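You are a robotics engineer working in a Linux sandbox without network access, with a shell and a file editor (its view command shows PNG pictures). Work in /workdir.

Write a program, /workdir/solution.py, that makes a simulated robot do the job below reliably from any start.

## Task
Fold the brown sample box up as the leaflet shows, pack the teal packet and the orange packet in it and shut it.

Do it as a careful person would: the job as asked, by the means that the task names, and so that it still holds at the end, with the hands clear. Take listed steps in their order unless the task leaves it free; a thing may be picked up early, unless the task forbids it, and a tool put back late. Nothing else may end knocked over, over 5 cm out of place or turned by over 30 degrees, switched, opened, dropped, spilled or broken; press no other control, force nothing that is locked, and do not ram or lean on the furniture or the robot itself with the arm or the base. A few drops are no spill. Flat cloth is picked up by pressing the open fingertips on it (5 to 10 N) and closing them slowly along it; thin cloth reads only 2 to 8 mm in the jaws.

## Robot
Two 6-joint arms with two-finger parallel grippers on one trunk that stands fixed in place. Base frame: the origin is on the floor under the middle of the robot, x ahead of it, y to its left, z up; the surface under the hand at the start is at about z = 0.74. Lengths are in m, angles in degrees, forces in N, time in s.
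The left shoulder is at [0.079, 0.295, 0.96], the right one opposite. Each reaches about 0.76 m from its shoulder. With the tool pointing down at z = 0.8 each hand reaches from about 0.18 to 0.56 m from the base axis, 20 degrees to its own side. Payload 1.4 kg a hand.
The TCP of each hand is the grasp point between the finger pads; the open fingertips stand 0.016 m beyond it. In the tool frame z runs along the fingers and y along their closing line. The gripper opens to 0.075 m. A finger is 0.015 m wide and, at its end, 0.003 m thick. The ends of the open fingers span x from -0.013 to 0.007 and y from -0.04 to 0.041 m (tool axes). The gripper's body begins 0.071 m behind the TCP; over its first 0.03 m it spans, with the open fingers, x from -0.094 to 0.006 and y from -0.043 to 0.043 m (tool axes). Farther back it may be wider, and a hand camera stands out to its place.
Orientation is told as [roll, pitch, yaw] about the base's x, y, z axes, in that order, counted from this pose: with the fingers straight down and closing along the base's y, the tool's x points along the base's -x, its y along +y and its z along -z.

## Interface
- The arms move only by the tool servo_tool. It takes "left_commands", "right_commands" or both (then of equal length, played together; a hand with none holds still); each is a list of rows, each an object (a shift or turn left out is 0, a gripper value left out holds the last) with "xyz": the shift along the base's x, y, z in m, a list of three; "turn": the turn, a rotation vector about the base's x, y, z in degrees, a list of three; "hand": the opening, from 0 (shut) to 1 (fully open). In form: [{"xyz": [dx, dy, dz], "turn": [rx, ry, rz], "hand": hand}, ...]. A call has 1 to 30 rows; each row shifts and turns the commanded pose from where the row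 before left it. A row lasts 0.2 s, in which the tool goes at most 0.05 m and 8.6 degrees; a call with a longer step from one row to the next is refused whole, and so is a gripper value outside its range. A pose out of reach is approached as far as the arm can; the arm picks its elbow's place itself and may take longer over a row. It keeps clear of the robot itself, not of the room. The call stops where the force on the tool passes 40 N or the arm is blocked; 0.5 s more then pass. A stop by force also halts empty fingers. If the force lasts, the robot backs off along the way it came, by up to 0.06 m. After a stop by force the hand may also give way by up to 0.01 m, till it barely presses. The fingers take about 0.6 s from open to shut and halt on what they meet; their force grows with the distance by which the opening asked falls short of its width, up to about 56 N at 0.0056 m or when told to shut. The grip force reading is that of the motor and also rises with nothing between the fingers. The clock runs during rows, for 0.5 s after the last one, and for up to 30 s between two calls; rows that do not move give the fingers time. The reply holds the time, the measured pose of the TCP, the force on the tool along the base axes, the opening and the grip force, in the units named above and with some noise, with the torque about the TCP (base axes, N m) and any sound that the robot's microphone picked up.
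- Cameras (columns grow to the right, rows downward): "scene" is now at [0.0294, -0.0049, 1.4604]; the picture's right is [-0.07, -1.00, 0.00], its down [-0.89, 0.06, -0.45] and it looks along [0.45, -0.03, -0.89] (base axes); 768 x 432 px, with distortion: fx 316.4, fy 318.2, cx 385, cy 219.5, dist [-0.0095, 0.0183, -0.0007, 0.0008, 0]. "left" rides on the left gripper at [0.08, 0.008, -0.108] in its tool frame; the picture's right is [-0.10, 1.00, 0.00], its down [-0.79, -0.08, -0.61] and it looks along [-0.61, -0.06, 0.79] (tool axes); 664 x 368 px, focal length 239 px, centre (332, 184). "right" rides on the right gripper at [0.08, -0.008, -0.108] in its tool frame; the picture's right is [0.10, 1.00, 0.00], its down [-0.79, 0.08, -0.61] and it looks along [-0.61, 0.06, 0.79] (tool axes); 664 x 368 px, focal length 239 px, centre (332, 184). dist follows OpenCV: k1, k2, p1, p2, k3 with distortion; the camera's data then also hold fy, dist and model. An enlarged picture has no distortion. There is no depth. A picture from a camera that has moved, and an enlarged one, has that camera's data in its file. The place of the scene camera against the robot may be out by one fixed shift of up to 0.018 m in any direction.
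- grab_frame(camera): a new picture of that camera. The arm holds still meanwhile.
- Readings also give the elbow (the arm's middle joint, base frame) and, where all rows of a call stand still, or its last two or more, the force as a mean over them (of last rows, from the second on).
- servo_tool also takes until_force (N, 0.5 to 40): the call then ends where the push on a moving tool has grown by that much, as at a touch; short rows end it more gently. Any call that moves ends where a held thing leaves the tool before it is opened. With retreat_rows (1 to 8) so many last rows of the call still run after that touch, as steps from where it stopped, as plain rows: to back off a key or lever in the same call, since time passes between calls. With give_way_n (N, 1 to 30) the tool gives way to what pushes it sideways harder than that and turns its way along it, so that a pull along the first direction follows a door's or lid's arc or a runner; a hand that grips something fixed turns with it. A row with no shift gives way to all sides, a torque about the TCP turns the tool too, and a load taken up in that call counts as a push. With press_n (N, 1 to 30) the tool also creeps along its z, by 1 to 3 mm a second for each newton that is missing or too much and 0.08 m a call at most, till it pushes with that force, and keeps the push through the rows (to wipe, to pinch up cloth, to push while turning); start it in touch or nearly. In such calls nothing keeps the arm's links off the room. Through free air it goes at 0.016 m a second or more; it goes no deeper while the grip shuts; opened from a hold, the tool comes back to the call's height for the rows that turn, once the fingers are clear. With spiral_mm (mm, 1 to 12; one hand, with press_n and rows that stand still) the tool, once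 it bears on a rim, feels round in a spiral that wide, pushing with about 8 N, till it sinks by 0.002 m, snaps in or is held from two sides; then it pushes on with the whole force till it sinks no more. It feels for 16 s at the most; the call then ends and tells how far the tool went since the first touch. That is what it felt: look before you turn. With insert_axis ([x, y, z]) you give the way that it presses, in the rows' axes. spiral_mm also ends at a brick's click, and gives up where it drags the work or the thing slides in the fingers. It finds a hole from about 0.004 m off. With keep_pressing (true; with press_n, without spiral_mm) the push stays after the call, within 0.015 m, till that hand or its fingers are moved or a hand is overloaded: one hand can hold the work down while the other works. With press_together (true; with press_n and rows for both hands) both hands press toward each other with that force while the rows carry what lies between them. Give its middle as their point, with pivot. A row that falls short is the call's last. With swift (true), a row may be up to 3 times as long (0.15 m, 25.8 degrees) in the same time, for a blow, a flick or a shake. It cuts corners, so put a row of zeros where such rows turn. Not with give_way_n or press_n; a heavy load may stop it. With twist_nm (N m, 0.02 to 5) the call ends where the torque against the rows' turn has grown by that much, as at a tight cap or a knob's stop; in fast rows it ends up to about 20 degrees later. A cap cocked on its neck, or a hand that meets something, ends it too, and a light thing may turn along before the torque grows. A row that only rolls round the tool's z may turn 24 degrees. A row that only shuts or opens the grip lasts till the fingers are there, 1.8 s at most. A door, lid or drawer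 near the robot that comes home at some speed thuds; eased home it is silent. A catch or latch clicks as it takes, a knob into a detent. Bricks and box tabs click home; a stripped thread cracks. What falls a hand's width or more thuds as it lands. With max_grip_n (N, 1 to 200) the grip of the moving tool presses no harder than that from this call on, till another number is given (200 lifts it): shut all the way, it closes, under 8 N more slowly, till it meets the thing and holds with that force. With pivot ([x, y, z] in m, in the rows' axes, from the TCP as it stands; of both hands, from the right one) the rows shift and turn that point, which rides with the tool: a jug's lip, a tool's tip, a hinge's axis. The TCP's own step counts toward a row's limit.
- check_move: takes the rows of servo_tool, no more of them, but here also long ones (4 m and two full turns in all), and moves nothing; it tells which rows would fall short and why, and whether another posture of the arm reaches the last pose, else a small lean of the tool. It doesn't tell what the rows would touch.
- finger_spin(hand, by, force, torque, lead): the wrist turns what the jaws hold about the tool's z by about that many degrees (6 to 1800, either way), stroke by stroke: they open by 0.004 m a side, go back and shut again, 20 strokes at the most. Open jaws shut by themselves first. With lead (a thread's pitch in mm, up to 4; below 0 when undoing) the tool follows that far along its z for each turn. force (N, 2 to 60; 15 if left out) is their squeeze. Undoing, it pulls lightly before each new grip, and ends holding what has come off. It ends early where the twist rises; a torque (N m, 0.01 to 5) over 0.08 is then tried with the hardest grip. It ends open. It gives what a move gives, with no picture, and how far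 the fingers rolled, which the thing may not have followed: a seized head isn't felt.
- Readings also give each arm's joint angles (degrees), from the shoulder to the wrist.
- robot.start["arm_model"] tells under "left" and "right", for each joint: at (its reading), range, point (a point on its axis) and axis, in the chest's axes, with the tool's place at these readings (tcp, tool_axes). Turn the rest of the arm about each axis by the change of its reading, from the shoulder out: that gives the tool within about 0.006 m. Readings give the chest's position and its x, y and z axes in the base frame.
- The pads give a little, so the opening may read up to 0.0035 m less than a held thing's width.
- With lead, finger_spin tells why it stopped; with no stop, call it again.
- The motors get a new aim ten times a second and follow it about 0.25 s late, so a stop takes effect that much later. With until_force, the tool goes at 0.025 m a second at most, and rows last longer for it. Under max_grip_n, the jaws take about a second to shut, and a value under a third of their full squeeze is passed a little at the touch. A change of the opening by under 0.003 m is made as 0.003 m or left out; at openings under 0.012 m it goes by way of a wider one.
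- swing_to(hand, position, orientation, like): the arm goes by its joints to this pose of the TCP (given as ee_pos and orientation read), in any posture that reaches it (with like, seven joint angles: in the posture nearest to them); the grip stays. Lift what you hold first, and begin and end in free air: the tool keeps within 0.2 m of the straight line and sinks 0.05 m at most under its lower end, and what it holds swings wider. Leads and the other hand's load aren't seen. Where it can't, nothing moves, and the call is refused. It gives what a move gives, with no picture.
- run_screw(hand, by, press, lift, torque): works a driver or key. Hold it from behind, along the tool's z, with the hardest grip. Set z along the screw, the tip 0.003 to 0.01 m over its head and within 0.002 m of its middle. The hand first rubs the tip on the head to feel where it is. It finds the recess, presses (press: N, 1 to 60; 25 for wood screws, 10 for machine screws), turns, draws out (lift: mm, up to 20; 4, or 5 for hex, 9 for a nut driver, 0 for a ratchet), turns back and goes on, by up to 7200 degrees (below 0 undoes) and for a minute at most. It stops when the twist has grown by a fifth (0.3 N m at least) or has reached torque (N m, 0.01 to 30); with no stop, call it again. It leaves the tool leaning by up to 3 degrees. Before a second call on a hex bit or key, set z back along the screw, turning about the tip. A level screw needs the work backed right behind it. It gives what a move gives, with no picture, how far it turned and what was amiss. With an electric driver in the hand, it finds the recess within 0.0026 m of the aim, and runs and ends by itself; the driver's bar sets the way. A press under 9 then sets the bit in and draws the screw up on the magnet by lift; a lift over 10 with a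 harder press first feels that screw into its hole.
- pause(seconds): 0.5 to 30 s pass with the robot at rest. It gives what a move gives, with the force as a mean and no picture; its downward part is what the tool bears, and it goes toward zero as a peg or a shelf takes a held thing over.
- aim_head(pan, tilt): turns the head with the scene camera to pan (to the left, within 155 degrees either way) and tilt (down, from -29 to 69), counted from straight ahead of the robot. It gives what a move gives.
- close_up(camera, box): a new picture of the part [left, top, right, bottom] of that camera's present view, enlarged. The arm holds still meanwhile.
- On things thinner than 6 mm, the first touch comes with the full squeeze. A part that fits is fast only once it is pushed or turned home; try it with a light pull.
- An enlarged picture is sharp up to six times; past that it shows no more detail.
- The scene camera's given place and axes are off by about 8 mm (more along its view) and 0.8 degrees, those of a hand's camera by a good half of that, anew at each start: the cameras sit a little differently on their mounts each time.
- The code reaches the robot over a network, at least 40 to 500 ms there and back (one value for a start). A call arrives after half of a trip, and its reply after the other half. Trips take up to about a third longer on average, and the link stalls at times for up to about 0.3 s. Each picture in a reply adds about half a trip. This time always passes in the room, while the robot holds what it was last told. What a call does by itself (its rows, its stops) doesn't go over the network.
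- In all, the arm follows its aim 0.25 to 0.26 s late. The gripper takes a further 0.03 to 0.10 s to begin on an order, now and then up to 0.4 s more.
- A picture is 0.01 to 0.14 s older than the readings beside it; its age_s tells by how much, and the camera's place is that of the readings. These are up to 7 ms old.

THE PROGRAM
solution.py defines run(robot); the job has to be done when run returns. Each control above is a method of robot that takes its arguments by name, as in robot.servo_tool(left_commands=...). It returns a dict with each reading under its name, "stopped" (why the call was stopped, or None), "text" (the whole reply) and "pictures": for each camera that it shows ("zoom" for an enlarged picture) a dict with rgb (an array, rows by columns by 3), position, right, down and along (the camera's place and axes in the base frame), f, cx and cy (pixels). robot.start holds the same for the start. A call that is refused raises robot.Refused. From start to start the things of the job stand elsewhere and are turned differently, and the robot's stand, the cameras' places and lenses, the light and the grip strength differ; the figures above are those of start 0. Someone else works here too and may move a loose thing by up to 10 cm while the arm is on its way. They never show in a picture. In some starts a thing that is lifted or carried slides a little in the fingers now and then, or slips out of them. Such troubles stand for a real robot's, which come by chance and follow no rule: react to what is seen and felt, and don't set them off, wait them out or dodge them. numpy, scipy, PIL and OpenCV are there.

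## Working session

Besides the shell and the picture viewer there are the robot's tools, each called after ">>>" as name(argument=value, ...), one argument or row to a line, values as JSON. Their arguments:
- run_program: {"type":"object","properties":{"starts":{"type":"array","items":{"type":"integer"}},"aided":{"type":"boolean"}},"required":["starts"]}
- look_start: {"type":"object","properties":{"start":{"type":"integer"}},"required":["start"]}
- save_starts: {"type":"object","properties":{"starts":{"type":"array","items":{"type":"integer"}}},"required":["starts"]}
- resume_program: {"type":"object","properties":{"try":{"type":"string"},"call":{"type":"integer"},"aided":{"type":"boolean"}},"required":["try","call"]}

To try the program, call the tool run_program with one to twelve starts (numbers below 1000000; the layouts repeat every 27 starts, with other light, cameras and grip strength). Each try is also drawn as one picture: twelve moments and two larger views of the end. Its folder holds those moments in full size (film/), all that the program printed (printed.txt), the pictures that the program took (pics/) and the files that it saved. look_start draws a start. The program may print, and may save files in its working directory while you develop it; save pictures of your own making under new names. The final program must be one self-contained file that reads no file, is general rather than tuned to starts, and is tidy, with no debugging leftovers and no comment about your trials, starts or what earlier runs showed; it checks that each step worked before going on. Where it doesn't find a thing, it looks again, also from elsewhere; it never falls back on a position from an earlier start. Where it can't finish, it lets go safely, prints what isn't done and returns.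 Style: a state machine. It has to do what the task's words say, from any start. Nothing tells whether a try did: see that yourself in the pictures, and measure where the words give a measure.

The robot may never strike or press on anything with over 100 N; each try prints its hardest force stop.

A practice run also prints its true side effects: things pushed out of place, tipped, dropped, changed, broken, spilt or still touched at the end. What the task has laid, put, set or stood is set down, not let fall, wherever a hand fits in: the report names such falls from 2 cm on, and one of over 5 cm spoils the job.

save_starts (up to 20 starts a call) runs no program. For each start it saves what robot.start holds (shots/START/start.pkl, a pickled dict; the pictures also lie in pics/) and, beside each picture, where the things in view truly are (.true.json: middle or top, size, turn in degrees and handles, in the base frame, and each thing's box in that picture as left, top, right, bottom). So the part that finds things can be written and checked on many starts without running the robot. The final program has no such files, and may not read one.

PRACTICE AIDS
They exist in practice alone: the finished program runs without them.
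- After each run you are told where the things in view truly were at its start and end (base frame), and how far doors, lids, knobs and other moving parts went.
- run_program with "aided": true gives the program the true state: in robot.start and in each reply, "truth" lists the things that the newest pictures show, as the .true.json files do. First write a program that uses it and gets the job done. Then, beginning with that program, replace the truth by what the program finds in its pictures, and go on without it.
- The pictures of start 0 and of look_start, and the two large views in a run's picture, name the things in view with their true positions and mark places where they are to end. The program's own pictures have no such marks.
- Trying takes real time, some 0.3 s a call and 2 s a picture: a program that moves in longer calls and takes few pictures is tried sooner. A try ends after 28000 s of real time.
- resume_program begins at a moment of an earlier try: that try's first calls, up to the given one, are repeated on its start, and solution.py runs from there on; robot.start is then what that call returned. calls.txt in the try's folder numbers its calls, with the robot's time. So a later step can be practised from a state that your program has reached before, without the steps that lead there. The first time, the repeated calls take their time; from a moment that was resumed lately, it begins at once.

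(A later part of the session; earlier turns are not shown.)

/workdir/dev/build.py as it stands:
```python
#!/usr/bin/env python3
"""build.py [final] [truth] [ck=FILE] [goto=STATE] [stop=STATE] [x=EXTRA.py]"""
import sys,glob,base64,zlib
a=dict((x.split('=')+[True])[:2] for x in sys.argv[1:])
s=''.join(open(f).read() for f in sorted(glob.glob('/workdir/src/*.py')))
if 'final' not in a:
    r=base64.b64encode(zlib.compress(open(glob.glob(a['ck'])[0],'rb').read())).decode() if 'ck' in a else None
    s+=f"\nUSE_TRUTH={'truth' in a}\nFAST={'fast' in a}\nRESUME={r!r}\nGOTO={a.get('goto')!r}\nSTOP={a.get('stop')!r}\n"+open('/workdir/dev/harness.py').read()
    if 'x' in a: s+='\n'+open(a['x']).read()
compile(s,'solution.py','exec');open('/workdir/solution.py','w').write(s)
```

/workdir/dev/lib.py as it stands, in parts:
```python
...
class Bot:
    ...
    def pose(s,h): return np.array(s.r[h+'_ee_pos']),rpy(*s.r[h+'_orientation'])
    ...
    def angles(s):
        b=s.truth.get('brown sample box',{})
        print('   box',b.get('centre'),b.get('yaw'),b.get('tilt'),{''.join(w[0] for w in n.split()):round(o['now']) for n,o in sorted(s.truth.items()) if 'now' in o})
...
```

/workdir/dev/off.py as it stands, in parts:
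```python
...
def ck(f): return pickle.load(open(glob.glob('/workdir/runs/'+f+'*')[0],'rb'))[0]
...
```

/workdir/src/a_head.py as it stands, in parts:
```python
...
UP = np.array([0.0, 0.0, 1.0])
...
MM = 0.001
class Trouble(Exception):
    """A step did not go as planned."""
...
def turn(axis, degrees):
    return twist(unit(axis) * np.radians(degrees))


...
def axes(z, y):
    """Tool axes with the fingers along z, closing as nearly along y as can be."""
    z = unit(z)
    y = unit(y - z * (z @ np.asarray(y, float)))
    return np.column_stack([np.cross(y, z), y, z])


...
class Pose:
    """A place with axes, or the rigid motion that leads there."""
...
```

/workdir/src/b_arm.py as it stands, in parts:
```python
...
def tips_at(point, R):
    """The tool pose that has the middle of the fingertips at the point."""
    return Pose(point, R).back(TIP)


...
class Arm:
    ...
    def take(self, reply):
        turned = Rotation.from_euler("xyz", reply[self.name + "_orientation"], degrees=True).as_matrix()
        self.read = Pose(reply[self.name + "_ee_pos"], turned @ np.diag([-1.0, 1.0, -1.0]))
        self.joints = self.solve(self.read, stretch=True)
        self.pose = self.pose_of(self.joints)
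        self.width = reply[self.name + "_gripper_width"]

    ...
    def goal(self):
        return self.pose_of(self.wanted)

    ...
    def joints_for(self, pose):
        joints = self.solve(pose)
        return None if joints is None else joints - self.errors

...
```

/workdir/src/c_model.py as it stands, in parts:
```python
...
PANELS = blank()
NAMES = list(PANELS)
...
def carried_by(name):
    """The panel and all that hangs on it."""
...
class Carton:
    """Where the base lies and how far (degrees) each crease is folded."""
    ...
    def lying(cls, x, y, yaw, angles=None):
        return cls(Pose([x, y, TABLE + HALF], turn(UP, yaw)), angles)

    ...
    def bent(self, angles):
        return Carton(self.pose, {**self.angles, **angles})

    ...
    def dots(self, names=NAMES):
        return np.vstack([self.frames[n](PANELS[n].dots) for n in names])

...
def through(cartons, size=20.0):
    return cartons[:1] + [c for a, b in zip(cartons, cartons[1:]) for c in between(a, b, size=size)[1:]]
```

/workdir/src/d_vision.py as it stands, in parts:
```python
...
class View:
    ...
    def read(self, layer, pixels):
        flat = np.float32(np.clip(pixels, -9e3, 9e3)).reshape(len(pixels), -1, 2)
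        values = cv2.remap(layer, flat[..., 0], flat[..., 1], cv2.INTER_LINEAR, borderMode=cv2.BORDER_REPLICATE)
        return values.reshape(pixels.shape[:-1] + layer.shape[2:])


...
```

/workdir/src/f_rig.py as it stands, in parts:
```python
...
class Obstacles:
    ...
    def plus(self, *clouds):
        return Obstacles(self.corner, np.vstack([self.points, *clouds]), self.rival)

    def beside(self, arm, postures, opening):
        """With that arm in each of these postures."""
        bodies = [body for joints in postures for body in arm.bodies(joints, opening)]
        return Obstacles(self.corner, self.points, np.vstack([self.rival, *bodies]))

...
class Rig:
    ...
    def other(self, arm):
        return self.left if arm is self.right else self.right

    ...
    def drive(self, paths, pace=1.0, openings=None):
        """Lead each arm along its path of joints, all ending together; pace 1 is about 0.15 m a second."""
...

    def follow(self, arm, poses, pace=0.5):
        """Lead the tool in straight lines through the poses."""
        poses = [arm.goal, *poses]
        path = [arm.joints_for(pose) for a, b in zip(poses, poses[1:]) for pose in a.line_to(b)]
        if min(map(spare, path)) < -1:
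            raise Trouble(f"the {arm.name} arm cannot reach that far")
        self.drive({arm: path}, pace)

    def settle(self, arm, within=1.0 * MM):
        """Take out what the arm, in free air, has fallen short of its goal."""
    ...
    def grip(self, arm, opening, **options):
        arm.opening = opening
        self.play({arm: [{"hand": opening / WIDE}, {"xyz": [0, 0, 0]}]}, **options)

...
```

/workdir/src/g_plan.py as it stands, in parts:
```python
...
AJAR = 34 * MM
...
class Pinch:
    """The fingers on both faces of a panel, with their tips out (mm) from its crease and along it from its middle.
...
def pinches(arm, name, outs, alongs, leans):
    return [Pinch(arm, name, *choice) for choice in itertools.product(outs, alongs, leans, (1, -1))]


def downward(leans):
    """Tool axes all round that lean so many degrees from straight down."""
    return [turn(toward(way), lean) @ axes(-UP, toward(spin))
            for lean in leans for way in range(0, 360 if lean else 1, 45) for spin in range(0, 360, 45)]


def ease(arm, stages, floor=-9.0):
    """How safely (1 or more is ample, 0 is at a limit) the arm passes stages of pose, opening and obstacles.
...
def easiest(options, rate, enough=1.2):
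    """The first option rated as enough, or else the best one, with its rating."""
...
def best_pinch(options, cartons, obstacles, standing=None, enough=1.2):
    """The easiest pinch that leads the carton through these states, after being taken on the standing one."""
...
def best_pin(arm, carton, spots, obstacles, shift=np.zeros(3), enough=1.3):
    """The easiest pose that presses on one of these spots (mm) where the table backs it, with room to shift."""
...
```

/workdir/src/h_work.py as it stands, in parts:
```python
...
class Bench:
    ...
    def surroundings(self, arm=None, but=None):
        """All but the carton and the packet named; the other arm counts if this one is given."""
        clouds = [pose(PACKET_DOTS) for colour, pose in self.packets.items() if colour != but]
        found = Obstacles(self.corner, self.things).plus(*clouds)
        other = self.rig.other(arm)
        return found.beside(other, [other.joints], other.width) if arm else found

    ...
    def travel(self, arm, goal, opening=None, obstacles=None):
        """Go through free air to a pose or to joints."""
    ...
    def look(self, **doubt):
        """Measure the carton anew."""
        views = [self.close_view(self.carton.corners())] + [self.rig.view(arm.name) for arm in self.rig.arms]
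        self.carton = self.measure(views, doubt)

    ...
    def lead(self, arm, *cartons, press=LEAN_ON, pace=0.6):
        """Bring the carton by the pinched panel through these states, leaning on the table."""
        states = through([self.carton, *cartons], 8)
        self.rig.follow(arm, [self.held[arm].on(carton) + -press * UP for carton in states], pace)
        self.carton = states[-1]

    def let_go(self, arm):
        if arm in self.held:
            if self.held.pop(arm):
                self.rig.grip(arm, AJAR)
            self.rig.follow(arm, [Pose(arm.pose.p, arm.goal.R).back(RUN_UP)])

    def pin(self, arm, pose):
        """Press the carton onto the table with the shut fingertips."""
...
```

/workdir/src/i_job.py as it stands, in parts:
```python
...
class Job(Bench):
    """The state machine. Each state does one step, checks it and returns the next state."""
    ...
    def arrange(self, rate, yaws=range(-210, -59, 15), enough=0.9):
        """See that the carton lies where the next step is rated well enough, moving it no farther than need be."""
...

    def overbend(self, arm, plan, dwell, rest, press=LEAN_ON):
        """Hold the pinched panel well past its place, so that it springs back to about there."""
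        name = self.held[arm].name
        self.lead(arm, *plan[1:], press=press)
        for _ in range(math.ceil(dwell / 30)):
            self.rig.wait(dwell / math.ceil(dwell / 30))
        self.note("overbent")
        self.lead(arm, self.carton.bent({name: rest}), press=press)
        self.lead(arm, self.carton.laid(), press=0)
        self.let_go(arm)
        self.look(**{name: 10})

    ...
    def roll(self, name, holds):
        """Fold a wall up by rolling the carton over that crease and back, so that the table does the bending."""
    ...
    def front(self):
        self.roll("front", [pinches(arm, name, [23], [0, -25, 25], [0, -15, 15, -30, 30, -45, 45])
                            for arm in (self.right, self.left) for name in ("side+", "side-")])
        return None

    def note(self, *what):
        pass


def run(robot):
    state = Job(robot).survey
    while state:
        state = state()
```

>>> resume_program(
  try="032_start0",
  call=164,
  aided=true,
)

```text
start 0: the program ran to its end; ended at 759 s after 134 calls; force stops 0; side effects: none; picture: runs/041_start0/film.png
truly, at the start (base frame, m): brown sample box middle [0.386, -0.034, 0.741], turned -114.0 degrees; teal packet middle [0.317, 0.179, 0.749], turned -1.0 degrees; brown sample box inside top [0.388, -0.035, 0.743], turned -114.0 degrees; orange packet middle [0.532, 0.175, 0.749], turned -48.0 degrees; brown sample box right side middle [0.348, -0.122, 0.741], turned to -0.0 degrees (shut 90.0, open 0.0); brown sample box right front ear middle [0.268, -0.086, 0.741], turned to -0.0 degrees (shut 90.0, open 0.0); spool of white cord middle [0.45, 0.31, 0.763], turned 180.0 degrees; brown sample box front wall middle [0.308, 0.0, 0.741], turned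 to -0.0 degrees (shut 90.0, open 0.0); brown sample box wall top middle [0.283, 0.011, 0.741], turned to -0.0 degrees (shut 90.0, open 0.0); brown sample box right back ear middle [0.426, -0.156, 0.741], turned to 0.0 degrees (shut 90.0, open 0.0); brown sample box inner wall middle [0.258, 0.022, 0.741], turned to 0.0 degrees (shut 90.0, open 0.0); brown sample box left front ear middle [0.345, 0.088, 0.741], turned to -0.0 degrees (shut 90.0, open 0.0); brown sample box back wall middle [0.465, -0.069, 0.741], turned to -0.0 degrees (shut 90.0, open 0.0); brown sample box left side middle [0.425, 0.053, 0.741], turned to -0.0 degrees (shut 90.0, open 0.0); brown sample box left back ear middle [0.503, 0.019, 0.741], turned to 0.0 degrees (shut 90.0, open 0.0); brown sample box right lid wing middle [0.507, -0.18, 0.741], turned to 0.0 degrees (shut 90.0, open 0.0)
truly, at the end (base frame, m): brown sample box middle [0.47, -0.046, 0.742], turned -150.0 degrees; teal packet middle [0.317, 0.179, 0.749], turned -1.0 degrees; brown sample box inside top [0.471, -0.047, 0.743], turned -150.0 degrees; orange packet middle [0.532, 0.175, 0.749], turned -48.0 degrees; brown sample box right side middle [0.406, -0.083, 0.766], turned to 84.2 degrees (shut 90.0, open 0.0); brown sample box right back ear middle [0.459, -0.121, 0.768], turned to 85.9 degrees (shut 90.0, open 0.0); brown sample box right front ear middle [0.4, -0.016, 0.768], turned to 85.9 degrees (shut 90.0, open 0.0); brown sample box back wall middle [0.513, -0.12, 0.742], turned to -0.0 degrees (shut 90.0, open 0.0); brown sample box front wall middle [0.431, 0.021, 0.76], turned to 49.5 degrees (shut 90.0, open 0.0); brown sample box left back ear middle [0.54, -0.074, 0.767], turned to 86.8 degrees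 (shut 90.0, open 0.0); brown sample box wall top middle [0.422, 0.036, 0.781], turned to 1.3 degrees (shut 90.0, open 0.0); brown sample box left front ear middle [0.478, 0.027, 0.767], turned to 89.5 degrees (shut 90.0, open 0.0); brown sample box inner wall middle [0.413, 0.051, 0.802], turned to 0.9 degrees (shut 90.0, open 0.0); brown sample box left side middle [0.533, -0.009, 0.766], turned to 86.0 degrees (shut 90.0, open 0.0); brown sample box right lid wing middle [0.482, -0.234, 0.742], turned to 1.3 degrees (shut 90.0, open 0.0); brown sample box lid middle [0.554, -0.189, 0.741], turned to 0.0 degrees (shut 90.0, open 0.0)
truly, parts that move: brown sample box right side turns from 90 (shut) to 0 (open) degrees: -0 at the start, -0 to 92.5 on the way, 84.2 at the end; brown sample box right front ear turns from 90 (shut) to 0 (open) degrees: -0 at the start, -1.3 to 145.8 on the way, 85.9 at the end; brown sample box front wall turns from 90 (shut) to 0 (open) degrees: -0 at the start, -0 to 88.8 on the way, 49.5 at the end; brown sample box wall top turns from 90 (shut) to 0 (open) degrees: -0 at the start, -0 to 1.3 on the way, 1.3 at the end; brown sample box right back ear turns from 90 (shut) to 0 (open) degrees: 0 at the start, -1.9 to 151.9 on the way, 85.9 at the end; brown sample box inner wall turns from 90 (shut) to 0 (open) degrees: 0 at the start, 0 to 0.9 on the way, 0.9 at the end; brown sample box left front ear turns from 90 (shut) to 0 (open) degrees: -0 at the start, -10.5 to 155.2 on the way, 89.5 at the end; brown sample box back wall turns from 90 (shut) to 0 (open) degrees: -0 at the start, -0.7 to 1.7 on the way, -0 at the end
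] arrange (array([ 0.38 , -0.021]), -90) 1.1 
 [179 t=454] pinch right side+ 2.0 (23, 0, 0, 1) 
 [181] look d=0mm (0.393,-0.052,0.741) yaw -101.5 tilt 0.0 s+=84 fe+=-1 be+=86 s-=87 fe-=-10 be-=-11 w+=1
 [191 t=474] pinch left back ear- 1.1 (45, -6, 90, -1) 
 [193] look d=3mm (0.381,-0.018,0.741) yaw -90.6 tilt 0.0 s+=84 fe+=-1 be+=86 s-=87 fe-=-10 be-=-11 w+=1
 [207 t=523] overbent | T (0.377,-0.014,0.742) yaw -87.2 tilt 0.7 s+=84 fe+=-1 be+=86 s-=91 fe-=-10 be-=155 f=1 w+=1
 [211] look d=4mm (0.384,-0.019,0.741) yaw -91.2 tilt 0.0 s+=84 fe+=-1 be+=86 s-=88 fe-=-10 be-=87 f=1 w+=1
=== 211 t=533 ears
 [211 t=533] arrange (array([ 0.42 , -0.021]), -120) 1.19 
 [211 t=533] pinch right side+ 2.0 (23, 0, 0, 1) 
 [213] look d=0mm (0.384,-0.019,0.741) yaw -91.2 tilt 0.0 s+=84 fe+=-1 be+=86 s-=88 fe-=-10 be-=87 f=1 w+=1
 [223 t=558] pinch right front ear+ 1.26 (45, -6, 90, -1) 
 [228] look d=10mm (0.419,-0.011,0.741) yaw -119.5 tilt 0.0 s+=84 fe+=-1 be+=86 s-=88 fe-=-10 be-=87 w+=1
 [239 t=606] overbent | T (0.436,-0.019,0.743) yaw -126.0 tilt 1.8 s+=90 fe+=146 be+=86 s-=87 fe-=-10 be-=87 b=2 w+=1
 [243] look d=15mm (0.430,-0.020,0.741) yaw -126.0 tilt 0.0 s+=84 fe+=82 be+=86 s-=87 fe-=-10 be-=87 w+=1
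=== 243 t=615 ears
 [243 t=615] arrange (array([ 0.42 , -0.061]), -120) 1.12 
 [243 t=615] pinch right side+ 2.0 (23, 0, 0, 1) 
 [245] look d=0mm (0.430,-0.020,0.741) yaw -126.0 tilt 0.0 s+=84 fe+=82 be+=86 s-=87 fe-=-10 be-=87 w+=1
 [251 t=628] pinch right front ear- 1.56 (45, 6, -60, -1) 
 [255] look d=8mm (0.425,-0.055,0.741) yaw -120.2 tilt 0.0 s+=84 fe+=82 be+=86 s-=87 fe-=-10 be-=87 w+=1
 [265 t=672] overbent | T (0.435,-0.051,0.743) yaw -122.7 tilt 1.8 s+=84 fe+=82 be+=86 s-=90 fe-=155 be-=87 b=2 w+=1
 [269] look d=10mm (0.433,-0.060,0.741) yaw -116.7 tilt 0.0 s+=84 fe+=82 be+=86 s-=88 fe-=84 be-=87 w+=1
=== 269 t=681 ears
=== 269 t=681 front
 [269 t=681] arrange (array([ 0.46 , -0.061]), -150) 1.44 
 [269 t=681] pinch right side+ 2.0 (23, 0, 0, 1) 
 [271] look d=0mm (0.433,-0.060,0.741) yaw -116.7 tilt 0.0 s+=84 fe+=82 be+=86 s-=88 fe-=84 be-=87 w+=1
 [280 t=702] pinch right side+ 1.44 (23, 25, 45, -1) 
 [285] look d=8mm (0.465,-0.054,0.741) yaw -149.8 tilt 0.0 s+=84 fe+=82 be+=86 s-=88 fe-=84 be-=87 w+=1
 [295 t=749] rolled | T (0.443,0.004,0.803) yaw -148.2 tilt 88.6 s+=84 fe+=89 be+=86 s-=86 fe-=90 be-=87 f=89 t=1 i=1 w+=1
 [298] look d=9mm (0.470,-0.046,0.741) yaw -149.4 tilt 0.0 s+=84 fe+=86 be+=86 s-=86 fe-=90 be-=87 f=50 t=1 i=1 w+=1
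=== 298 t=759 end
```

```bash
cd /workdir; python3 - <<'EOF'
def sub(f,a,b,c=1):
    s=open(f).read();assert a in s,(f,a);open(f,'w').write(s.replace(a,b,c))
sub('src/g_plan.py','''def downward(leans):''','''class Stroke:
    """A way for the fingertips over the base, as (y, z, opening) in mm, that moves the panel named and all on it."""

    def __init__(self, arm, name, way, R, x=0.0):
        self.arm, self.fixed = arm, [n for n in NAMES if n not in carried_by(name)]
        self.local = [(tips_at(np.array([x, y, z]) * MM, R), opening * MM) for y, z, opening in way]

    def on(self, carton):
        return [(carton.pose @ pose, opening) for pose, opening in self.local]

    def sweep(self, carton):
        return [self.arm.joints_for(pose) for pose, _ in self.on(carton)[::3]]

    def rate(self, carton, obstacles):
        obstacles = obstacles.plus(carton.dots(self.fixed))
        return ease(self.arm, [(pose, opening, obstacles) for pose, opening in self.on(carton)], 0.0)


def downward(leans):''')
sub('src/i_job.py','''    def overbend(self''','''    def team_up(self, strokes, holds, **where):
        """Arrange the carton for one of the strokes, have the other hand hold it by one of its pinches, and get ready."""
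        def team(carton):
            found, around = {}, self.surroundings()

            def rate(stroke, floor):
                score = stroke.rate(carton, around)
                if score > max(floor, 0.0):
                    found[stroke], room = best_pinch([p for p in holds if p.arm is not stroke.arm], [carton],
                                                     around.beside(stroke.arm, stroke.sweep(carton), AJAR), carton, 0.9)
                    score = min(score, room)
                return score

            stroke, score = easiest(strokes, rate, 0.9)
            return stroke, found.get(stroke), score

        self.arrange(lambda carton: team(carton)[2], **where)
        for arm in self.rig.arms:
            self.let_go(arm)
        stroke, hold, score = team(self.carton)
        self.note("pinch", hold and (hold.arm.name, hold.name, hold.choice), round(score, 2))
        if score < 0.1:
            raise Trouble("there is no room for both hands at the carton")
        self.take(hold, [self.carton])
        self.lead(hold.arm, self.carton, press=4 * MM)
        self.travel(stroke.arm, *stroke.on(self.carton)[0])
        self.look()
        self.rig.follow(stroke.arm, [stroke.on(self.carton)[0][0]])
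        self.rig.settle(stroke.arm)
        return stroke

    def perform(self, stroke):
        for opening, stage in itertools.groupby(stroke.on(self.carton), key=lambda pair: pair[1]):
            self.rig.follow(stroke.arm, [pose for pose, _ in stage], 0.3, opening)
            self.note("stage", opening)

    def overbend(self''')
sub('src/f_rig.py','def follow(self, arm, poses, pace=0.5):','def follow(self, arm, poses, pace=0.5, opening=None):')
sub('src/f_rig.py','self.drive({arm: path}, pace)','self.drive({arm: path}, pace, None if opening is None else {arm: opening})')
sub('src/i_job.py','''        self.roll("front", [pinches(arm, name, [23], [0, -25, 25], [0, -15, 15, -30, 30, -45, 45])
                            for arm in (self.right, self.left) for name in ("side+", "side-")])
        return None
''','''        self.roll("front", [pinches(arm, name, [23], [0, -25, 25], [0, -15, 15, -30, 30, -45, 45])
                            for arm in (self.right, self.left) for name in ("side+", "side-")])
        return self.inner

    def inner(self):
        """Push the inner wall over the ears with one finger, then squeeze it against the front wall."""
        flat, way = Carton(Pose()), []
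        for angle in (30, 30, 50, 70, 90):
            _, y, z = flat.bent({"front": angle}).on("inner", 0, -161.5) / MM
            way.append((y - 36, z - 17 + 50 * (not way), 50))
        for angle, out in ((20, 28), (40, 29), (60, 30), (80, 31), (100, 32), (115, 33)):
            _, y, z = flat.bent({"front": 90, "top": angle / 2, "inner": angle / 2}).on("inner", 0, -116.5 - out, -2) / MM
            way.append((y - 25 - 3 * (angle < 90), z, 50))
        way += [(-50, 30, 38), (-54, 21, 26), (-57, 14, 16)]
        strokes = [Stroke(arm, "front", way, axes(turn([0, 1, 0], lean) @ -UP, np.array([0, flip, 0])))
                   for lean in (0, -15, 15, -30, 30) for arm in self.rig.arms for flip in (1, -1)]
        for stroke in strokes:
            stroke.fixed = [name for name in stroke.fixed if "front" not in name]
        holds = [pinch for arm in self.rig.arms for name, s in (("side+", -1), ("side-", 1))
                 for pinch in pinches(arm, name, [23], [25 * s], [-30 * s, -45 * s, -15 * s])]
        stroke = self.team_up(strokes, holds)
        self.perform(stroke)
        for force in (15, 30, 56):
            self.rig.grip(stroke.arm, 0.0, max_grip_n=force)
            self.note("squeezed", force, stroke.arm.width)
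        self.carton = self.carton.bent({"front": 90, "top": 90, "inner": 90})
        self.let_go(self.rig.other(stroke.arm))
        self.held[stroke.arm] = stroke
        self.let_go(stroke.arm)
        self.look()
        return None
''')
EOF
cat > dev/e1.py <<'EOF'
exec(open('/workdir/dev/off.py').read())
for n in('side+','side-'): print(n,PANELS[n].axis,Pinch(L,n,23,25,30,1).on(Carton(Pose(),{n:90})).R[:,2])
EOF
python3 dev/e1.py
python3 dev/build.py truth fast ck='runs/041_start0/ck_0298*' goto=inner
```

```text
side+ [ 0. -1.  0.] [-0.    -0.5   -0.866]
side- [ 0.  1. -0.] [ 0.     0.5   -0.866]
```

>>> resume_program(
  try="041_start0",
  call=298,
  aided=true,
)

```text
start 0: the program ran to its end; ended at 759 s after 0 calls; force stops 0; side effects: none; picture: runs/042_start0/film.png
truly, at the start (base frame, m): brown sample box middle [0.386, -0.034, 0.741], turned -114.0 degrees; teal packet middle [0.317, 0.179, 0.749], turned -1.0 degrees; brown sample box inside top [0.388, -0.035, 0.743], turned -114.0 degrees; orange packet middle [0.532, 0.175, 0.749], turned -48.0 degrees; brown sample box right side middle [0.348, -0.122, 0.741], turned to -0.0 degrees (shut 90.0, open 0.0); brown sample box right front ear middle [0.268, -0.086, 0.741], turned to -0.0 degrees (shut 90.0, open 0.0); spool of white cord middle [0.45, 0.31, 0.763], turned 180.0 degrees; brown sample box front wall middle [0.308, 0.0, 0.741], turned to -0.0 degrees (shut 90.0, open 0.0); brown sample box wall top middle [0.283, 0.011, 0.741], turned to -0.0 degrees (shut 90.0, open 0.0); brown sample box right back ear middle [0.426, -0.156, 0.741], turned to 0.0 degrees (shut 90.0, open 0.0); brown sample box inner wall middle [0.258, 0.022, 0.741], turned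 to 0.0 degrees (shut 90.0, open 0.0); brown sample box left front ear middle [0.345, 0.088, 0.741], turned to -0.0 degrees (shut 90.0, open 0.0); brown sample box back wall middle [0.465, -0.069, 0.741], turned to -0.0 degrees (shut 90.0, open 0.0); brown sample box left side middle [0.425, 0.053, 0.741], turned to -0.0 degrees (shut 90.0, open 0.0); brown sample box left back ear middle [0.503, 0.019, 0.741], turned to 0.0 degrees (shut 90.0, open 0.0); brown sample box right lid wing middle [0.507, -0.18, 0.741], turned to 0.0 degrees (shut 90.0, open 0.0)
truly, at the end (base frame, m): brown sample box middle [0.47, -0.046, 0.742], turned -150.0 degrees; teal packet middle [0.317, 0.179, 0.749], turned -1.0 degrees; brown sample box inside top [0.471, -0.047, 0.743], turned -150.0 degrees; orange packet middle [0.532, 0.175, 0.749], turned -48.0 degrees; brown sample box right side middle [0.406, -0.083, 0.766], turned to 84.2 degrees (shut 90.0, open 0.0); brown sample box right back ear middle [0.459, -0.121, 0.768], turned to 85.9 degrees (shut 90.0, open 0.0); brown sample box right front ear middle [0.4, -0.016, 0.768], turned to 85.9 degrees (shut 90.0, open 0.0); brown sample box back wall middle [0.513, -0.12, 0.742], turned to -0.0 degrees (shut 90.0, open 0.0); brown sample box front wall middle [0.431, 0.021, 0.76], turned to 49.5 degrees (shut 90.0, open 0.0); brown sample box left back ear middle [0.54, -0.074, 0.767], turned to 86.8 degrees (shut 90.0, open 0.0); brown sample box wall top middle [0.422, 0.036, 0.781], turned to 1.3 degrees (shut 90.0, open 0.0); brown sample box left front ear middle [0.478, 0.027, 0.767], turned to 89.5 degrees (shut 90.0, open 0.0); brown sample box inner wall middle [0.413, 0.051, 0.802], turned to 0.9 degrees (shut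 90.0, open 0.0); brown sample box left side middle [0.533, -0.009, 0.766], turned to 86.0 degrees (shut 90.0, open 0.0); brown sample box right lid wing middle [0.482, -0.234, 0.742], turned to 1.3 degrees (shut 90.0, open 0.0); brown sample box lid middle [0.554, -0.189, 0.741], turned to 0.0 degrees (shut 90.0, open 0.0)
truly, parts that move: brown sample box right side turns from 90 (shut) to 0 (open) degrees: -0 at the start, -0 to 92.5 on the way, 84.2 at the end; brown sample box right front ear turns from 90 (shut) to 0 (open) degrees: -0 at the start, -1.3 to 145.8 on the way, 85.9 at the end; brown sample box front wall turns from 90 (shut) to 0 (open) degrees: -0 at the start, -0 to 88.8 on the way, 49.5 at the end; brown sample box wall top turns from 90 (shut) to 0 (open) degrees: -0 at the start, -0 to 1.3 on the way, 1.3 at the end; brown sample box right back ear turns from 90 (shut) to 0 (open) degrees: 0 at the start, -1.9 to 151.9 on the way, 85.9 at the end; brown sample box inner wall turns from 90 (shut) to 0 (open) degrees: 0 at the start, 0 to 0.9 on the way, 0.9 at the end; brown sample box left front ear turns from 90 (shut) to 0 (open) degrees: -0 at the start, -10.5 to 155.2 on the way, 89.5 at the end; brown sample box back wall turns from 90 (shut) to 0 (open) degrees: -0 at the start, -0.7 to 1.7 on the way, -0 at the end
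 [298 t=759] arrange (array([ 0.42 , -0.061]), -105) -0.01 
Traceback (most recent call last):
  File "solution.py", line 1694, in run
    state=state()
  File "solution.py", line 1571, in inner
    stroke = self.team_up(strokes, holds)
  File "solution.py", line 1458, in team_up
    self.arrange(lambda carton: team(carton)[2], **where)
    ~~~~~~~~~~~~^^^^^^^^^^^^^^^^^^^^^^^^^^^^^^^^^^^^^^^^^
  File "solution.py", line 1426, in arrange
    raise Trouble("there is no place for the carton that suits the next step")
sol.Trouble: there is no place for the carton that suits the next step
     l err [-6.1 -3.5  4.3] [0.4 0.3 0.6] w 0.0749 F [0.0, 0.2, -0.1]
     r err [1.2 3.1 1.7] [ 0.5 -1.1  0.1] w 0.0339 F [-1.0, 1.7, -2.9]
```

```bash
cd /workdir; cat > dev/e1.py <<'EOF'
exec(open('/workdir/dev/off.py').read())
job=ck('041_start0/ck_0298')
def tu(self,strokes,holds):
    around=self.surroundings()
    for x,y,yaw in ((.42,-.06,-150),(.42,-.06,-180),(.42,-.06,-200),(.38,-.02,-180),(.42,-.06,-120),(.42,-.06,-90)):
        c=Carton.lying(x,y,yaw,self.carton.angles);out=[]
        for s in strokes:
            sc=s.rate(c,around)
            if sc>.3:
                r=best_pinch([p for p in holds if p.arm is not s.arm],[c],around.beside(s.arm,s.sweep(c),AJAR),c,.9)
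                out.append(f'{s.arm.name[0]}{strokes.index(s)}:{sc:.1f}/{r[1]:.1f}')
        print(x,y,yaw,*out)
    sys.exit()
Job.team_up=tu
job.inner()
EOF
python3 dev/e1.py
```

```text
0.42 -0.06 -150 l0:1.4/-1.0 l1:2.0/-0.1 r3:0.6/-1.0 l4:0.3/-0.1 l5:1.0/-0.1 l8:1.2/-1.0 l9:2.0/-0.1 r11:2.0/-1.0 l17:0.9/-1.0 r19:0.9/-1.0
0.42 -0.06 -180 l1:2.0/-0.1 l9:2.0/-0.1 l17:1.8/-0.1 r19:1.8/-1.0
0.42 -0.06 -200 l9:2.0/-0.1 l17:1.8/-0.1
0.38 -0.02 -180 l1:2.0/-0.1 l5:0.9/-0.1 l9:2.0/-0.1 l17:1.8/-0.1 r19:1.8/-1.0
0.42 -0.06 -120 l1:1.6/-1.0 r3:1.9/-1.0 l4:1.9/-1.0 l5:1.0/-1.0 r7:0.4/-1.0 l9:0.5/-1.0 r11:0.5/-1.0 l12:1.8/-1.0
0.42 -0.06 -90 l0:2.0/-1.0 r3:2.0/-1.0 l4:2.0/-1.0 r7:1.0/-1.0 r11:2.0/-1.0 l12:1.8/-1.0 r19:1.8/-1.0
```

```bash
cd /workdir; cat > dev/e1.py <<'EOF'
exec(open('/workdir/dev/off.py').read())
job=ck('041_start0/ck_0298')
def tu(self,strokes,holds):
    around=self.surroundings()
    for x,y,yaw in ((.42,-.06,-180),(.42,-.06,-150)):
      c=Carton.lying(x,y,yaw,self.carton.angles)
      for name,sg in(('side+',-1),('side-',1)):
        for along in(25,10,-5):
          out=[]
          for lean in(0,15,30,45):
            for p in pinches(self.right,name,[23],[along*sg],[-lean*sg]):
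                a=best_pinch([p],[c],around,c)[1]
                b=max(best_pinch([p],[c],around.beside(s.arm,s.sweep(c),AJAR),c)[1] for s in [strokes[k] for k in(1,9,17)])
                out.append(f'{a:4.1f}/{b:4.1f}')
          print(yaw,name,along,*out)
    sys.exit()
Job.team_up=tu
job.inner()
EOF
python3 dev/e1.py
```

```text
-180 side+ 25 -1.0/-1.0  2.0/-1.0 -1.0/-1.0  2.0/-1.0 -1.0/-1.0  2.0/-1.0 -1.0/-1.0 -0.1/-0.1
-180 side+ 10 -1.0/-1.0  2.0/-1.0 -0.6/-1.0  2.0/-1.0 -1.0/-1.0  2.0/-1.0 -1.0/-1.0  1.2/ 0.8
-180 side+ -5 -1.0/-1.0  2.0/-1.0 -0.9/-1.0  2.0/-1.0 -1.0/-1.0  2.0/-1.0 -1.0/-1.0  1.3/-0.1
-180 side- 25  0.7/-1.0  0.3/ 0.2  2.0/-1.0 -1.0/-1.0  2.0/-1.0 -1.0/-1.0 -0.1/-0.1 -1.0/-1.0
-180 side- 10 -1.0/-1.0  0.1/-1.0  2.0/-1.0  0.3/ 0.3  2.0/-1.0 -1.0/-1.0  1.3/-1.0 -1.0/-1.0
-180 side- -5 -1.0/-1.0 -0.1/-1.0  2.0/-1.0  0.4/ 0.4  2.0/-1.0 -1.0/-1.0  1.4/-1.0 -1.0/-1.0
-150 side+ 25  0.9/-1.0  2.0/-1.0 -1.0/-1.0  2.0/-1.0 -1.0/-1.0  2.0/-1.0 -1.0/-1.0 -0.1/-0.1
-150 side+ 10  2.0/-1.0  2.0/-1.0  0.3/-1.0  2.0/-1.0 -1.0/-1.0  2.0/-1.0 -1.0/-1.0  0.9/ 0.8
-150 side+ -5  2.0/-1.0  2.0/-1.0  2.0/-1.0  2.0/-1.0 -1.0/-1.0  2.0/-1.0 -1.0/-1.0  1.3/-0.1
-150 side- 25 -1.0/-1.0 -1.0/-1.0 -1.0/-1.0 -1.0/-1.0 -1.0/-1.0 -1.0/-1.0 -1.0/-1.0 -1.0/-1.0
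-150 side- 10 -1.0/-1.0 -1.0/-1.0 -1.0/-1.0 -1.0/-1.0 -1.0/-1.0 -1.0/-1.0 -1.0/-1.0 -1.0/-1.0
-150 side- -5 -1.0/-1.0 -1.0/-1.0 -1.0/-1.0 -1.0/-1.0 -1.0/-1.0 -1.0/-1.0 -1.0/-1.0 -1.0/-1.0
```

```bash
cd /workdir; python3 - <<'EOF'
def sub(f,a,b,c=1):
    s=open(f).read();assert a in s,(f,a);open(f,'w').write(s.replace(a,b,c))
sub('src/i_job.py','''                    found[stroke], room = best_pinch([p for p in holds if p.arm is not stroke.arm], [carton],
                                                     around.beside(stroke.arm, stroke.sweep(carton), AJAR), carton, 0.9)
''','''                    found[stroke], room = best_pin(self.rig.other(stroke.arm), carton, holds,
                                                   around.beside(stroke.arm, stroke.sweep(carton), AJAR))
''')
sub('src/i_job.py','''        self.note("pinch", hold and (hold.arm.name, hold.name, hold.choice), round(score, 2))
''','''        self.note("pinch", stroke and stroke.arm.name, round(score, 2))
''')
sub('src/i_job.py','''        self.take(hold, [self.carton])
        self.lead(hold.arm, self.carton, press=4 * MM)
''','''        self.pin(self.rig.other(stroke.arm), hold)
''')
sub('src/i_job.py','''        holds = [pinch for arm in self.rig.arms for name, s in (("side+", -1), ("side-", 1))
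                 for pinch in pinches(arm, name, [23], [25 * s], [-30 * s, -45 * s, -15 * s])]
        stroke = self.team_up(strokes, holds)
''','''        stroke = self.team_up(strokes, [(x, y) for y in (95, 135, 175) for x in (0, -40, 40)])
''')
EOF
cat > dev/e1.py <<'EOF'
exec(open('/workdir/dev/off.py').read())
job=ck('041_start0/ck_0298')
def tu(self,strokes,holds):
    around=self.surroundings()
    for x,y,yaw in ((.47,-.046,-150),(.42,-.06,-150),(.42,-.06,-180),(.42,-.06,-200),(.38,-.02,-180),(.42,-.06,-120),(.42,-.06,-90)):
        c=Carton.lying(x,y,yaw,self.carton.angles);out=[];t0=time.time()
        for s in strokes:
            sc=s.rate(c,around)
            if sc>.3:
                r=best_pin(self.rig.other(s.arm),c,holds,around.beside(s.arm,s.sweep(c),AJAR))
                out.append(f'{s.arm.name[0]}{strokes.index(s)}:{sc:.1f}/{r[1]:.1f}')
        print(x,y,yaw,*out,round(time.time()-t0))
    sys.exit()
Job.team_up=tu
job.inner()
EOF
python3 dev/e1.py
```

```text
0.47 -0.046 -150 l0:0.5/1.4 l1:2.0/2.0 l8:1.2/1.5 l9:2.0/1.5 r11:2.0/-1.0 l17:1.8/1.4 r19:1.8/-1.0 0
0.42 -0.06 -150 l0:1.4/1.4 l1:2.0/1.7 r3:0.6/-1.0 l4:0.3/1.5 l5:1.0/2.0 l8:1.2/1.4 l9:2.0/1.9 r11:2.0/-1.0 l17:0.9/1.4 r19:0.9/-1.0 0
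0.42 -0.06 -180 l1:2.0/2.0 l9:2.0/1.9 l17:1.8/1.9 r19:1.8/-1.0 0
0.42 -0.06 -200 l9:2.0/1.4 l17:1.8/2.0 0
0.38 -0.02 -180 l1:2.0/2.0 l5:0.9/2.0 l9:2.0/2.0 l17:1.8/1.8 r19:1.8/-1.0 0
0.42 -0.06 -120 l1:1.6/1.4 r3:1.9/-1.0 l4:1.9/1.5 l5:1.0/1.4 r7:0.4/-1.0 l9:0.5/1.5 r11:0.5/-1.0 l12:1.8/1.4 1
0.42 -0.06 -90 l0:2.0/0.1 r3:2.0/0.7 l4:2.0/1.6 r7:1.0/-0.2 r11:2.0/1.0 l12:1.8/1.7 r19:1.8/1.7 1
```

```bash
cd /workdir; python3 dev/build.py truth fast ck='runs/041_start0/ck_0298*' goto=inner
```

```text
(no output)
```

>>> resume_program(
  try="041_start0",
  call=298,
  aided=true,
)

```text
start 0: the program ran to its end; ended at 809 s after 23 calls; force stops 0; side effects: none; picture: runs/043_start0/film.png
truly, at the start (base frame, m): brown sample box middle [0.386, -0.034, 0.741], turned -114.0 degrees; teal packet middle [0.317, 0.179, 0.749], turned -1.0 degrees; brown sample box inside top [0.388, -0.035, 0.743], turned -114.0 degrees; orange packet middle [0.532, 0.175, 0.749], turned -48.0 degrees; brown sample box right side middle [0.348, -0.122, 0.741], turned to -0.0 degrees (shut 90.0, open 0.0); brown sample box right front ear middle [0.268, -0.086, 0.741], turned to -0.0 degrees (shut 90.0, open 0.0); spool of white cord middle [0.45, 0.31, 0.763], turned 180.0 degrees; brown sample box front wall middle [0.308, 0.0, 0.741], turned to -0.0 degrees (shut 90.0, open 0.0); brown sample box wall top middle [0.283, 0.011, 0.741], turned to -0.0 degrees (shut 90.0, open 0.0); brown sample box right back ear middle [0.426, -0.156, 0.741], turned to 0.0 degrees (shut 90.0, open 0.0); brown sample box inner wall middle [0.258, 0.022, 0.741], turned to 0.0 degrees (shut 90.0, open 0.0); brown sample box left front ear middle [0.345, 0.088, 0.741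], turned to -0.0 degrees (shut 90.0, open 0.0); brown sample box back wall middle [0.465, -0.069, 0.741], turned to -0.0 degrees (shut 90.0, open 0.0); brown sample box left side middle [0.425, 0.053, 0.741], turned to -0.0 degrees (shut 90.0, open 0.0); brown sample box left back ear middle [0.503, 0.019, 0.741], turned to 0.0 degrees (shut 90.0, open 0.0); brown sample box right lid wing middle [0.507, -0.18, 0.741], turned to 0.0 degrees (shut 90.0, open 0.0)
truly, at the end (base frame, m): brown sample box middle [0.477, -0.056, 0.742], turned -150.0 degrees; teal packet middle [0.317, 0.179, 0.749], turned -1.0 degrees; brown sample box inside top [0.477, -0.058, 0.743], turned -150.0 degrees; orange packet middle [0.532, 0.175, 0.749], turned -48.0 degrees; brown sample box right back ear middle [0.466, -0.132, 0.768], turned to 85.8 degrees (shut 90.0, open 0.0); brown sample box inner wall middle [0.441, 0.004, 0.801], turned to 30.1 degrees (shut 90.0, open 0.0); brown sample box wall top middle [0.431, 0.021, 0.783], turned to 58.0 degrees (shut 90.0, open 0.0); brown sample box back wall middle [0.52, -0.13, 0.742], turned to 0.0 degrees (shut 90.0, open 0.0); brown sample box front wall middle [0.438, 0.01, 0.761], turned to 52.3 degrees (shut 90.0, open 0.0); brown sample box left back ear middle [0.546, -0.085, 0.766], turned to 86.8 degrees (shut 90.0, open 0.0); brown sample box left front ear middle [0.484, 0.016, 0.767], turned to 89.2 degrees (shut 90.0, open 0.0); brown sample box right front ear middle [0.408, -0.027, 0.768], turned to 86.7 degrees (shut 90.0, open 0.0); brown sample box right side middle [0.413, -0.094, 0.766], turned to 84.3 degrees (shut 90.0, open 0.0); brown sample box lid middle [0.561, -0.2, 0.742], turned to -0.0 degrees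 (shut 90.0, open 0.0); brown sample box right lid wing middle [0.489, -0.245, 0.742], turned to 1.3 degrees (shut 90.0, open 0.0); brown sample box left side middle [0.539, -0.02, 0.766], turned to 88.0 degrees (shut 90.0, open 0.0)
truly, parts that move: brown sample box right side turns from 90 (shut) to 0 (open) degrees: -0 at the start, -0 to 90.6 on the way, 84.3 at the end; brown sample box right front ear turns from 90 (shut) to 0 (open) degrees: -0 at the start, -0 to 98 on the way, 86.7 at the end; brown sample box front wall turns from 90 (shut) to 0 (open) degrees: -0 at the start, -0 to 90.8 on the way, 52.3 at the end; brown sample box wall top turns from 90 (shut) to 0 (open) degrees: -0 at the start, -0 to 99.2 on the way, 58 at the end; brown sample box right back ear turns from 90 (shut) to 0 (open) degrees: 0 at the start, 0 to 85.9 on the way, 85.8 at the end; brown sample box inner wall turns from 90 (shut) to 0 (open) degrees: 0 at the start, 0 to 57.2 on the way, 30.1 at the end; brown sample box left front ear turns from 90 (shut) to 0 (open) degrees: -0 at the start, -0 to 97.2 on the way, 89.2 at the end; brown sample box back wall turns from 90 (shut) to 0 (open) degrees: -0 at the start, -0 to -0 on the way, 0 at the end
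 [298 t=759] pinch left 2.0 
 [305] look d=0mm (0.470,-0.046,0.741) yaw -149.4 tilt 0.0 s+=84 fe+=86 be+=86 s-=86 fe-=90 be-=87 f=50 t=1 i=1 w+=1
 [312 t=790] stage 0.05 | T (0.470,-0.046,0.741) yaw -149.4 tilt 0.0 s+=87 fe+=98 be+=86 s-=87 fe-=96 be-=87 f=91 t=75 i=13 w+=1
 [313 t=792] stage 0.038 | T (0.470,-0.046,0.741) yaw -149.4 tilt 0.0 s+=88 fe+=98 be+=86 s-=88 fe-=97 be-=87 f=91 t=82 i=13 w+=1
 [314 t=793] stage 0.026000000000000002 | T (0.471,-0.047,0.741) yaw -149.4 tilt 0.0 s+=90 fe+=94 be+=86 s-=90 fe-=94 be-=87 f=91 t=91 i=11 w+=1
 [315 t=794] stage 0.016 | T (0.471,-0.047,0.741) yaw -149.3 tilt 0.0 s+=91 fe+=94 be+=86 s-=91 fe-=94 be-=87 f=91 t=98 i=12 w+=1
 [316 t=800] squeezed 15 0.0168 | T (0.471,-0.047,0.741) yaw -149.4 tilt 0.0 s+=91 fe+=92 be+=86 s-=91 fe-=92 be-=87 f=91 t=98 i=13 w+=1
 [317 t=801] squeezed 30 0.0129 | T (0.471,-0.047,0.741) yaw -149.4 tilt 0.0 s+=91 fe+=92 be+=86 s-=91 fe-=92 be-=87 f=91 t=99 i=22 w+=1
 [318 t=803] squeezed 56 0.0095 | T (0.471,-0.047,0.741) yaw -149.4 tilt 0.0 s+=91 fe+=91 be+=86 s-=91 fe-=91 be-=87 f=90 t=99 i=57 w+=1
 [321] look d=12mm (0.477,-0.056,0.741) yaw -149.4 tilt 0.0 s+=84 fe+=87 be+=86 s-=88 fe-=89 be-=87 f=52 t=58 i=30 w+=1
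=== 321 t=809 end
```

```bash
cd /workdir; python3 - <<'EOF'
def sub(f,a,b,c=1):
    s=open(f).read();assert a in s,(f,a);open(f,'w').write(s.replace(a,b,c))
s=open('src/i_job.py').read()
a=s.index("        flat, way = Carton(Pose()), []");b=s.index("        strokes = [Stroke(arm, \"front\"")
s=s[:a]+'''        now = Carton(Pose(), self.carton.angles)
        up = now.bent({"front": 90, "top": now.angles["top"] + 15})
        way = []
        for state in through([now.bent({"front": now.angles["front"] - 20}), up, up.bent({"top": 92, "inner": 18})], 15):
            face, edge = (state.on("inner", 0, -116.5 - out, -2)[1:] / MM for out in (31, 45))
            z = min(face[1], edge[1] - 17) if edge[0] < face[0] else face[1]
            way.append((min(face[0], edge[0] - 0.36 * (edge[1] - z)) - 27, z, 50))
        way = [(way[0][0], way[0][1] + 40, 50), *way, (-48, 25, 42), (-52, 16, 30), (-56, 12, 18)]
'''+s[b:]
open('src/i_job.py','w').write(s)
sub('src/i_job.py','''            self.rig.follow(stroke.arm, [pose for pose, _ in stage], 0.3, opening)
            self.note("stage", opening)
''','''            poses = [pose for pose, _ in stage]
            self.rig.follow(stroke.arm, poses, 0.3, opening)
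            for _ in range(3):
                short = (stroke.arm.pose.p - poses[-1].p)[2]
                self.note("stage", round(opening / MM), ((stroke.arm.pose.p - poses[-1].p) / MM).round())
                if short < 3 * MM or (poses[-1].p - stroke.arm.goal.p)[2] > 0.025:
                    break
                self.rig.follow(stroke.arm, [stroke.arm.goal + -min(short, 0.012) * UP], 0.2)
''')
EOF
python3 dev/build.py truth fast ck='runs/041_start0/ck_0298*' goto=inner
```

```text
(no output)
```

>>> resume_program(
  try="041_start0",
  call=298,
  aided=true,
)

```text
start 0: the program ran to its end; ended at 799 s after 21 calls; force stops 0; side effects: sample box front is still touched; sample box inner is still touched; sample box back is still touched; picture: runs/044_start0/film.png
truly, at the start (base frame, m): brown sample box middle [0.386, -0.034, 0.741], turned -114.0 degrees; teal packet middle [0.317, 0.179, 0.749], turned -1.0 degrees; brown sample box inside top [0.388, -0.035, 0.743], turned -114.0 degrees; orange packet middle [0.532, 0.175, 0.749], turned -48.0 degrees; brown sample box right side middle [0.348, -0.122, 0.741], turned to -0.0 degrees (shut 90.0, open 0.0); brown sample box right front ear middle [0.268, -0.086, 0.741], turned to -0.0 degrees (shut 90.0, open 0.0); spool of white cord middle [0.45, 0.31, 0.763], turned 180.0 degrees; brown sample box front wall middle [0.308, 0.0, 0.741], turned to -0.0 degrees (shut 90.0, open 0.0); brown sample box wall top middle [0.283, 0.011, 0.741], turned to -0.0 degrees (shut 90.0, open 0.0); brown sample box right back ear middle [0.426, -0.156, 0.741], turned to 0.0 degrees (shut 90.0, open 0.0); brown sample box inner wall middle [0.258, 0.022, 0.741], turned to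 0.0 degrees (shut 90.0, open 0.0); brown sample box left front ear middle [0.345, 0.088, 0.741], turned to -0.0 degrees (shut 90.0, open 0.0); brown sample box back wall middle [0.465, -0.069, 0.741], turned to -0.0 degrees (shut 90.0, open 0.0); brown sample box left side middle [0.425, 0.053, 0.741], turned to -0.0 degrees (shut 90.0, open 0.0); brown sample box left back ear middle [0.503, 0.019, 0.741], turned to 0.0 degrees (shut 90.0, open 0.0); brown sample box right lid wing middle [0.507, -0.18, 0.741], turned to 0.0 degrees (shut 90.0, open 0.0)
truly, at the end (base frame, m): brown sample box middle [0.47, -0.046, 0.741], turned -150.0 degrees; teal packet middle [0.317, 0.179, 0.749], turned -1.0 degrees; brown sample box inside top [0.471, -0.047, 0.743], turned -150.0 degrees; orange packet middle [0.532, 0.175, 0.749], turned -48.0 degrees; brown sample box wall top middle [0.441, 0.004, 0.789], turned to 98.1 degrees (shut 90.0, open 0.0); brown sample box inner wall middle [0.45, -0.013, 0.771], turned to 39.2 degrees (shut 90.0, open 0.0); brown sample box front wall middle [0.439, 0.007, 0.766], turned to 90.5 degrees (shut 90.0, open 0.0); brown sample box right back ear middle [0.462, -0.12, 0.765], turned to 85.8 degrees (shut 90.0, open 0.0); brown sample box back wall middle [0.513, -0.12, 0.741], turned to -0.0 degrees (shut 90.0, open 0.0); brown sample box left side middle [0.531, -0.01, 0.766], turned to 90.6 degrees (shut 90.0, open 0.0); brown sample box left back ear middle [0.538, -0.075, 0.765], turned to 86.8 degrees (shut 90.0, open 0.0); brown sample box lid middle [0.554, -0.189, 0.742], turned to 0.0 degrees (shut 90.0, open 0.0); brown sample box right side middle [0.408, -0.082, 0.766], turned to 90.6 degrees (shut 90.0, open 0.0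); brown sample box right lid wing middle [0.482, -0.235, 0.742], turned to 1.3 degrees (shut 90.0, open 0.0); brown sample box left lid wing middle [0.628, -0.149, 0.742], turned to 0.1 degrees (shut 90.0, open 0.0); brown sample box lid flap middle [0.592, -0.255, 0.742], turned to 0.7 degrees (shut 90.0, open 0.0)
truly, parts that move: brown sample box right side turns from 90 (shut) to 0 (open) degrees: -0 at the start, -0 to 90.6 on the way, 90.6 at the end; brown sample box right front ear turns from 90 (shut) to 0 (open) degrees: -0 at the start, -0 to 97.8 on the way, 91.3 at the end; brown sample box front wall turns from 90 (shut) to 0 (open) degrees: -0 at the start, -0 to 90.8 on the way, 90.5 at the end; brown sample box wall top turns from 90 (shut) to 0 (open) degrees: -0 at the start, -0 to 98.4 on the way, 98.1 at the end; brown sample box right back ear turns from 90 (shut) to 0 (open) degrees: 0 at the start, 0 to 85.9 on the way, 85.8 at the end; brown sample box inner wall turns from 90 (shut) to 0 (open) degrees: 0 at the start, 0 to 39.2 on the way, 39.2 at the end; brown sample box left front ear turns from 90 (shut) to 0 (open) degrees: -0 at the start, -0 to 97.3 on the way, 91.6 at the end; brown sample box back wall turns from 90 (shut) to 0 (open) degrees: -0 at the start, -0 to -0 on the way, -0 at the end
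 [298 t=759] pinch left 2.0 
 [305] look d=0mm (0.470,-0.046,0.741) yaw -149.4 tilt 0.0 s+=84 fe+=86 be+=86 s-=86 fe-=90 be-=87 f=50 t=1 i=1 w+=1
 [312 t=790] stage 50 [-2.  7. 10.] | T (0.470,-0.046,0.741) yaw -149.4 tilt 0.0 s+=88 fe+=98 be+=86 s-=88 fe-=97 be-=87 f=91 t=80 i=12 w+=1
 [313 t=792] stage 50 [-2.  6.  8.] | T (0.470,-0.046,0.741) yaw -149.4 tilt 0.0 s+=88 fe+=98 be+=86 s-=88 fe-=97 be-=87 f=91 t=82 i=13 w+=1
 [314 t=793] stage 50 [-2.  6.  6.] | T (0.470,-0.046,0.741) yaw -149.4 tilt 0.0 s+=89 fe+=98 be+=86 s-=89 fe-=97 be-=87 f=91 t=83 i=15 w+=1
 [316 t=795] stage 42 [ 4. -1.  6.] | T (0.470,-0.046,0.741) yaw -149.5 tilt 0.0 s+=91 fe+=93 be+=86 s-=91 fe-=93 be-=87 f=91 t=98 i=17 w+=1
 [317 t=797] stage 42 [ 5. -2.  4.] | T (0.470,-0.046,0.741) yaw -149.4 tilt 0.0 s+=91 fe+=92 be+=86 s-=91 fe-=93 be-=87 f=91 t=98 i=20 w+=1
 [318 t=798] stage 42 [ 5. -2.  2.] | T (0.470,-0.046,0.741) yaw -149.4 tilt 0.0 s+=91 fe+=92 be+=86 s-=91 fe-=92 be-=87 f=91 t=98 i=22 w+=1
   !! 319 servo_tool stopped in row 2 (left hand): the held thing left the tool; the commanded pose is now the measured one ['stopped in row 2 (left hand): the held thing left the tool; the commanded pose is now the measured one']
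Traceback (most recent call last):
  File "solution.py", line 1697, in run
    state=state()
  File "solution.py", line 1575, in inner
    self.perform(stroke)
    ~~~~~~~~~~~~^^^^^^^^
  File "solution.py", line 1475, in perform
    self.rig.follow(stroke.arm, poses, 0.3, opening)
    ~~~~~~~~~~~~~~~^^^^^^^^^^^^^^^^^^^^^^^^^^^^^^^^^
  File "solution.py", line 914, in follow
    self.drive({arm: path}, pace, None if opening is None else {arm: opening})
    ~~~~~~~~~~^^^^^^^^^^^^^^^^^^^^^^^^^^^^^^^^^^^^^^^^^^^^^^^^^^^^^^^^^^^^^^^^
  File "solution.py", line 906, in drive
    self.play(rows)
    ~~~~~~~~~^^^^^^
  File "solution.py", line 886, in play
    raise Trouble(f"a move was cut short ({reply['stopped'] or 'out of reach'})")
sol.Trouble: a move was cut short (stopped in row 2 (left hand): the held thing left the tool; the commanded pose is now the measured one)
     l err [0. 0. 0.] [0. 0. 0.] w 0.0283 F [-0.8, 0.2, -0.1]
     r err [-2.4  0.6 16. ] [-0.   0.5  0. ] w 0.0 F [0.4, 0.4, 0.4]
```

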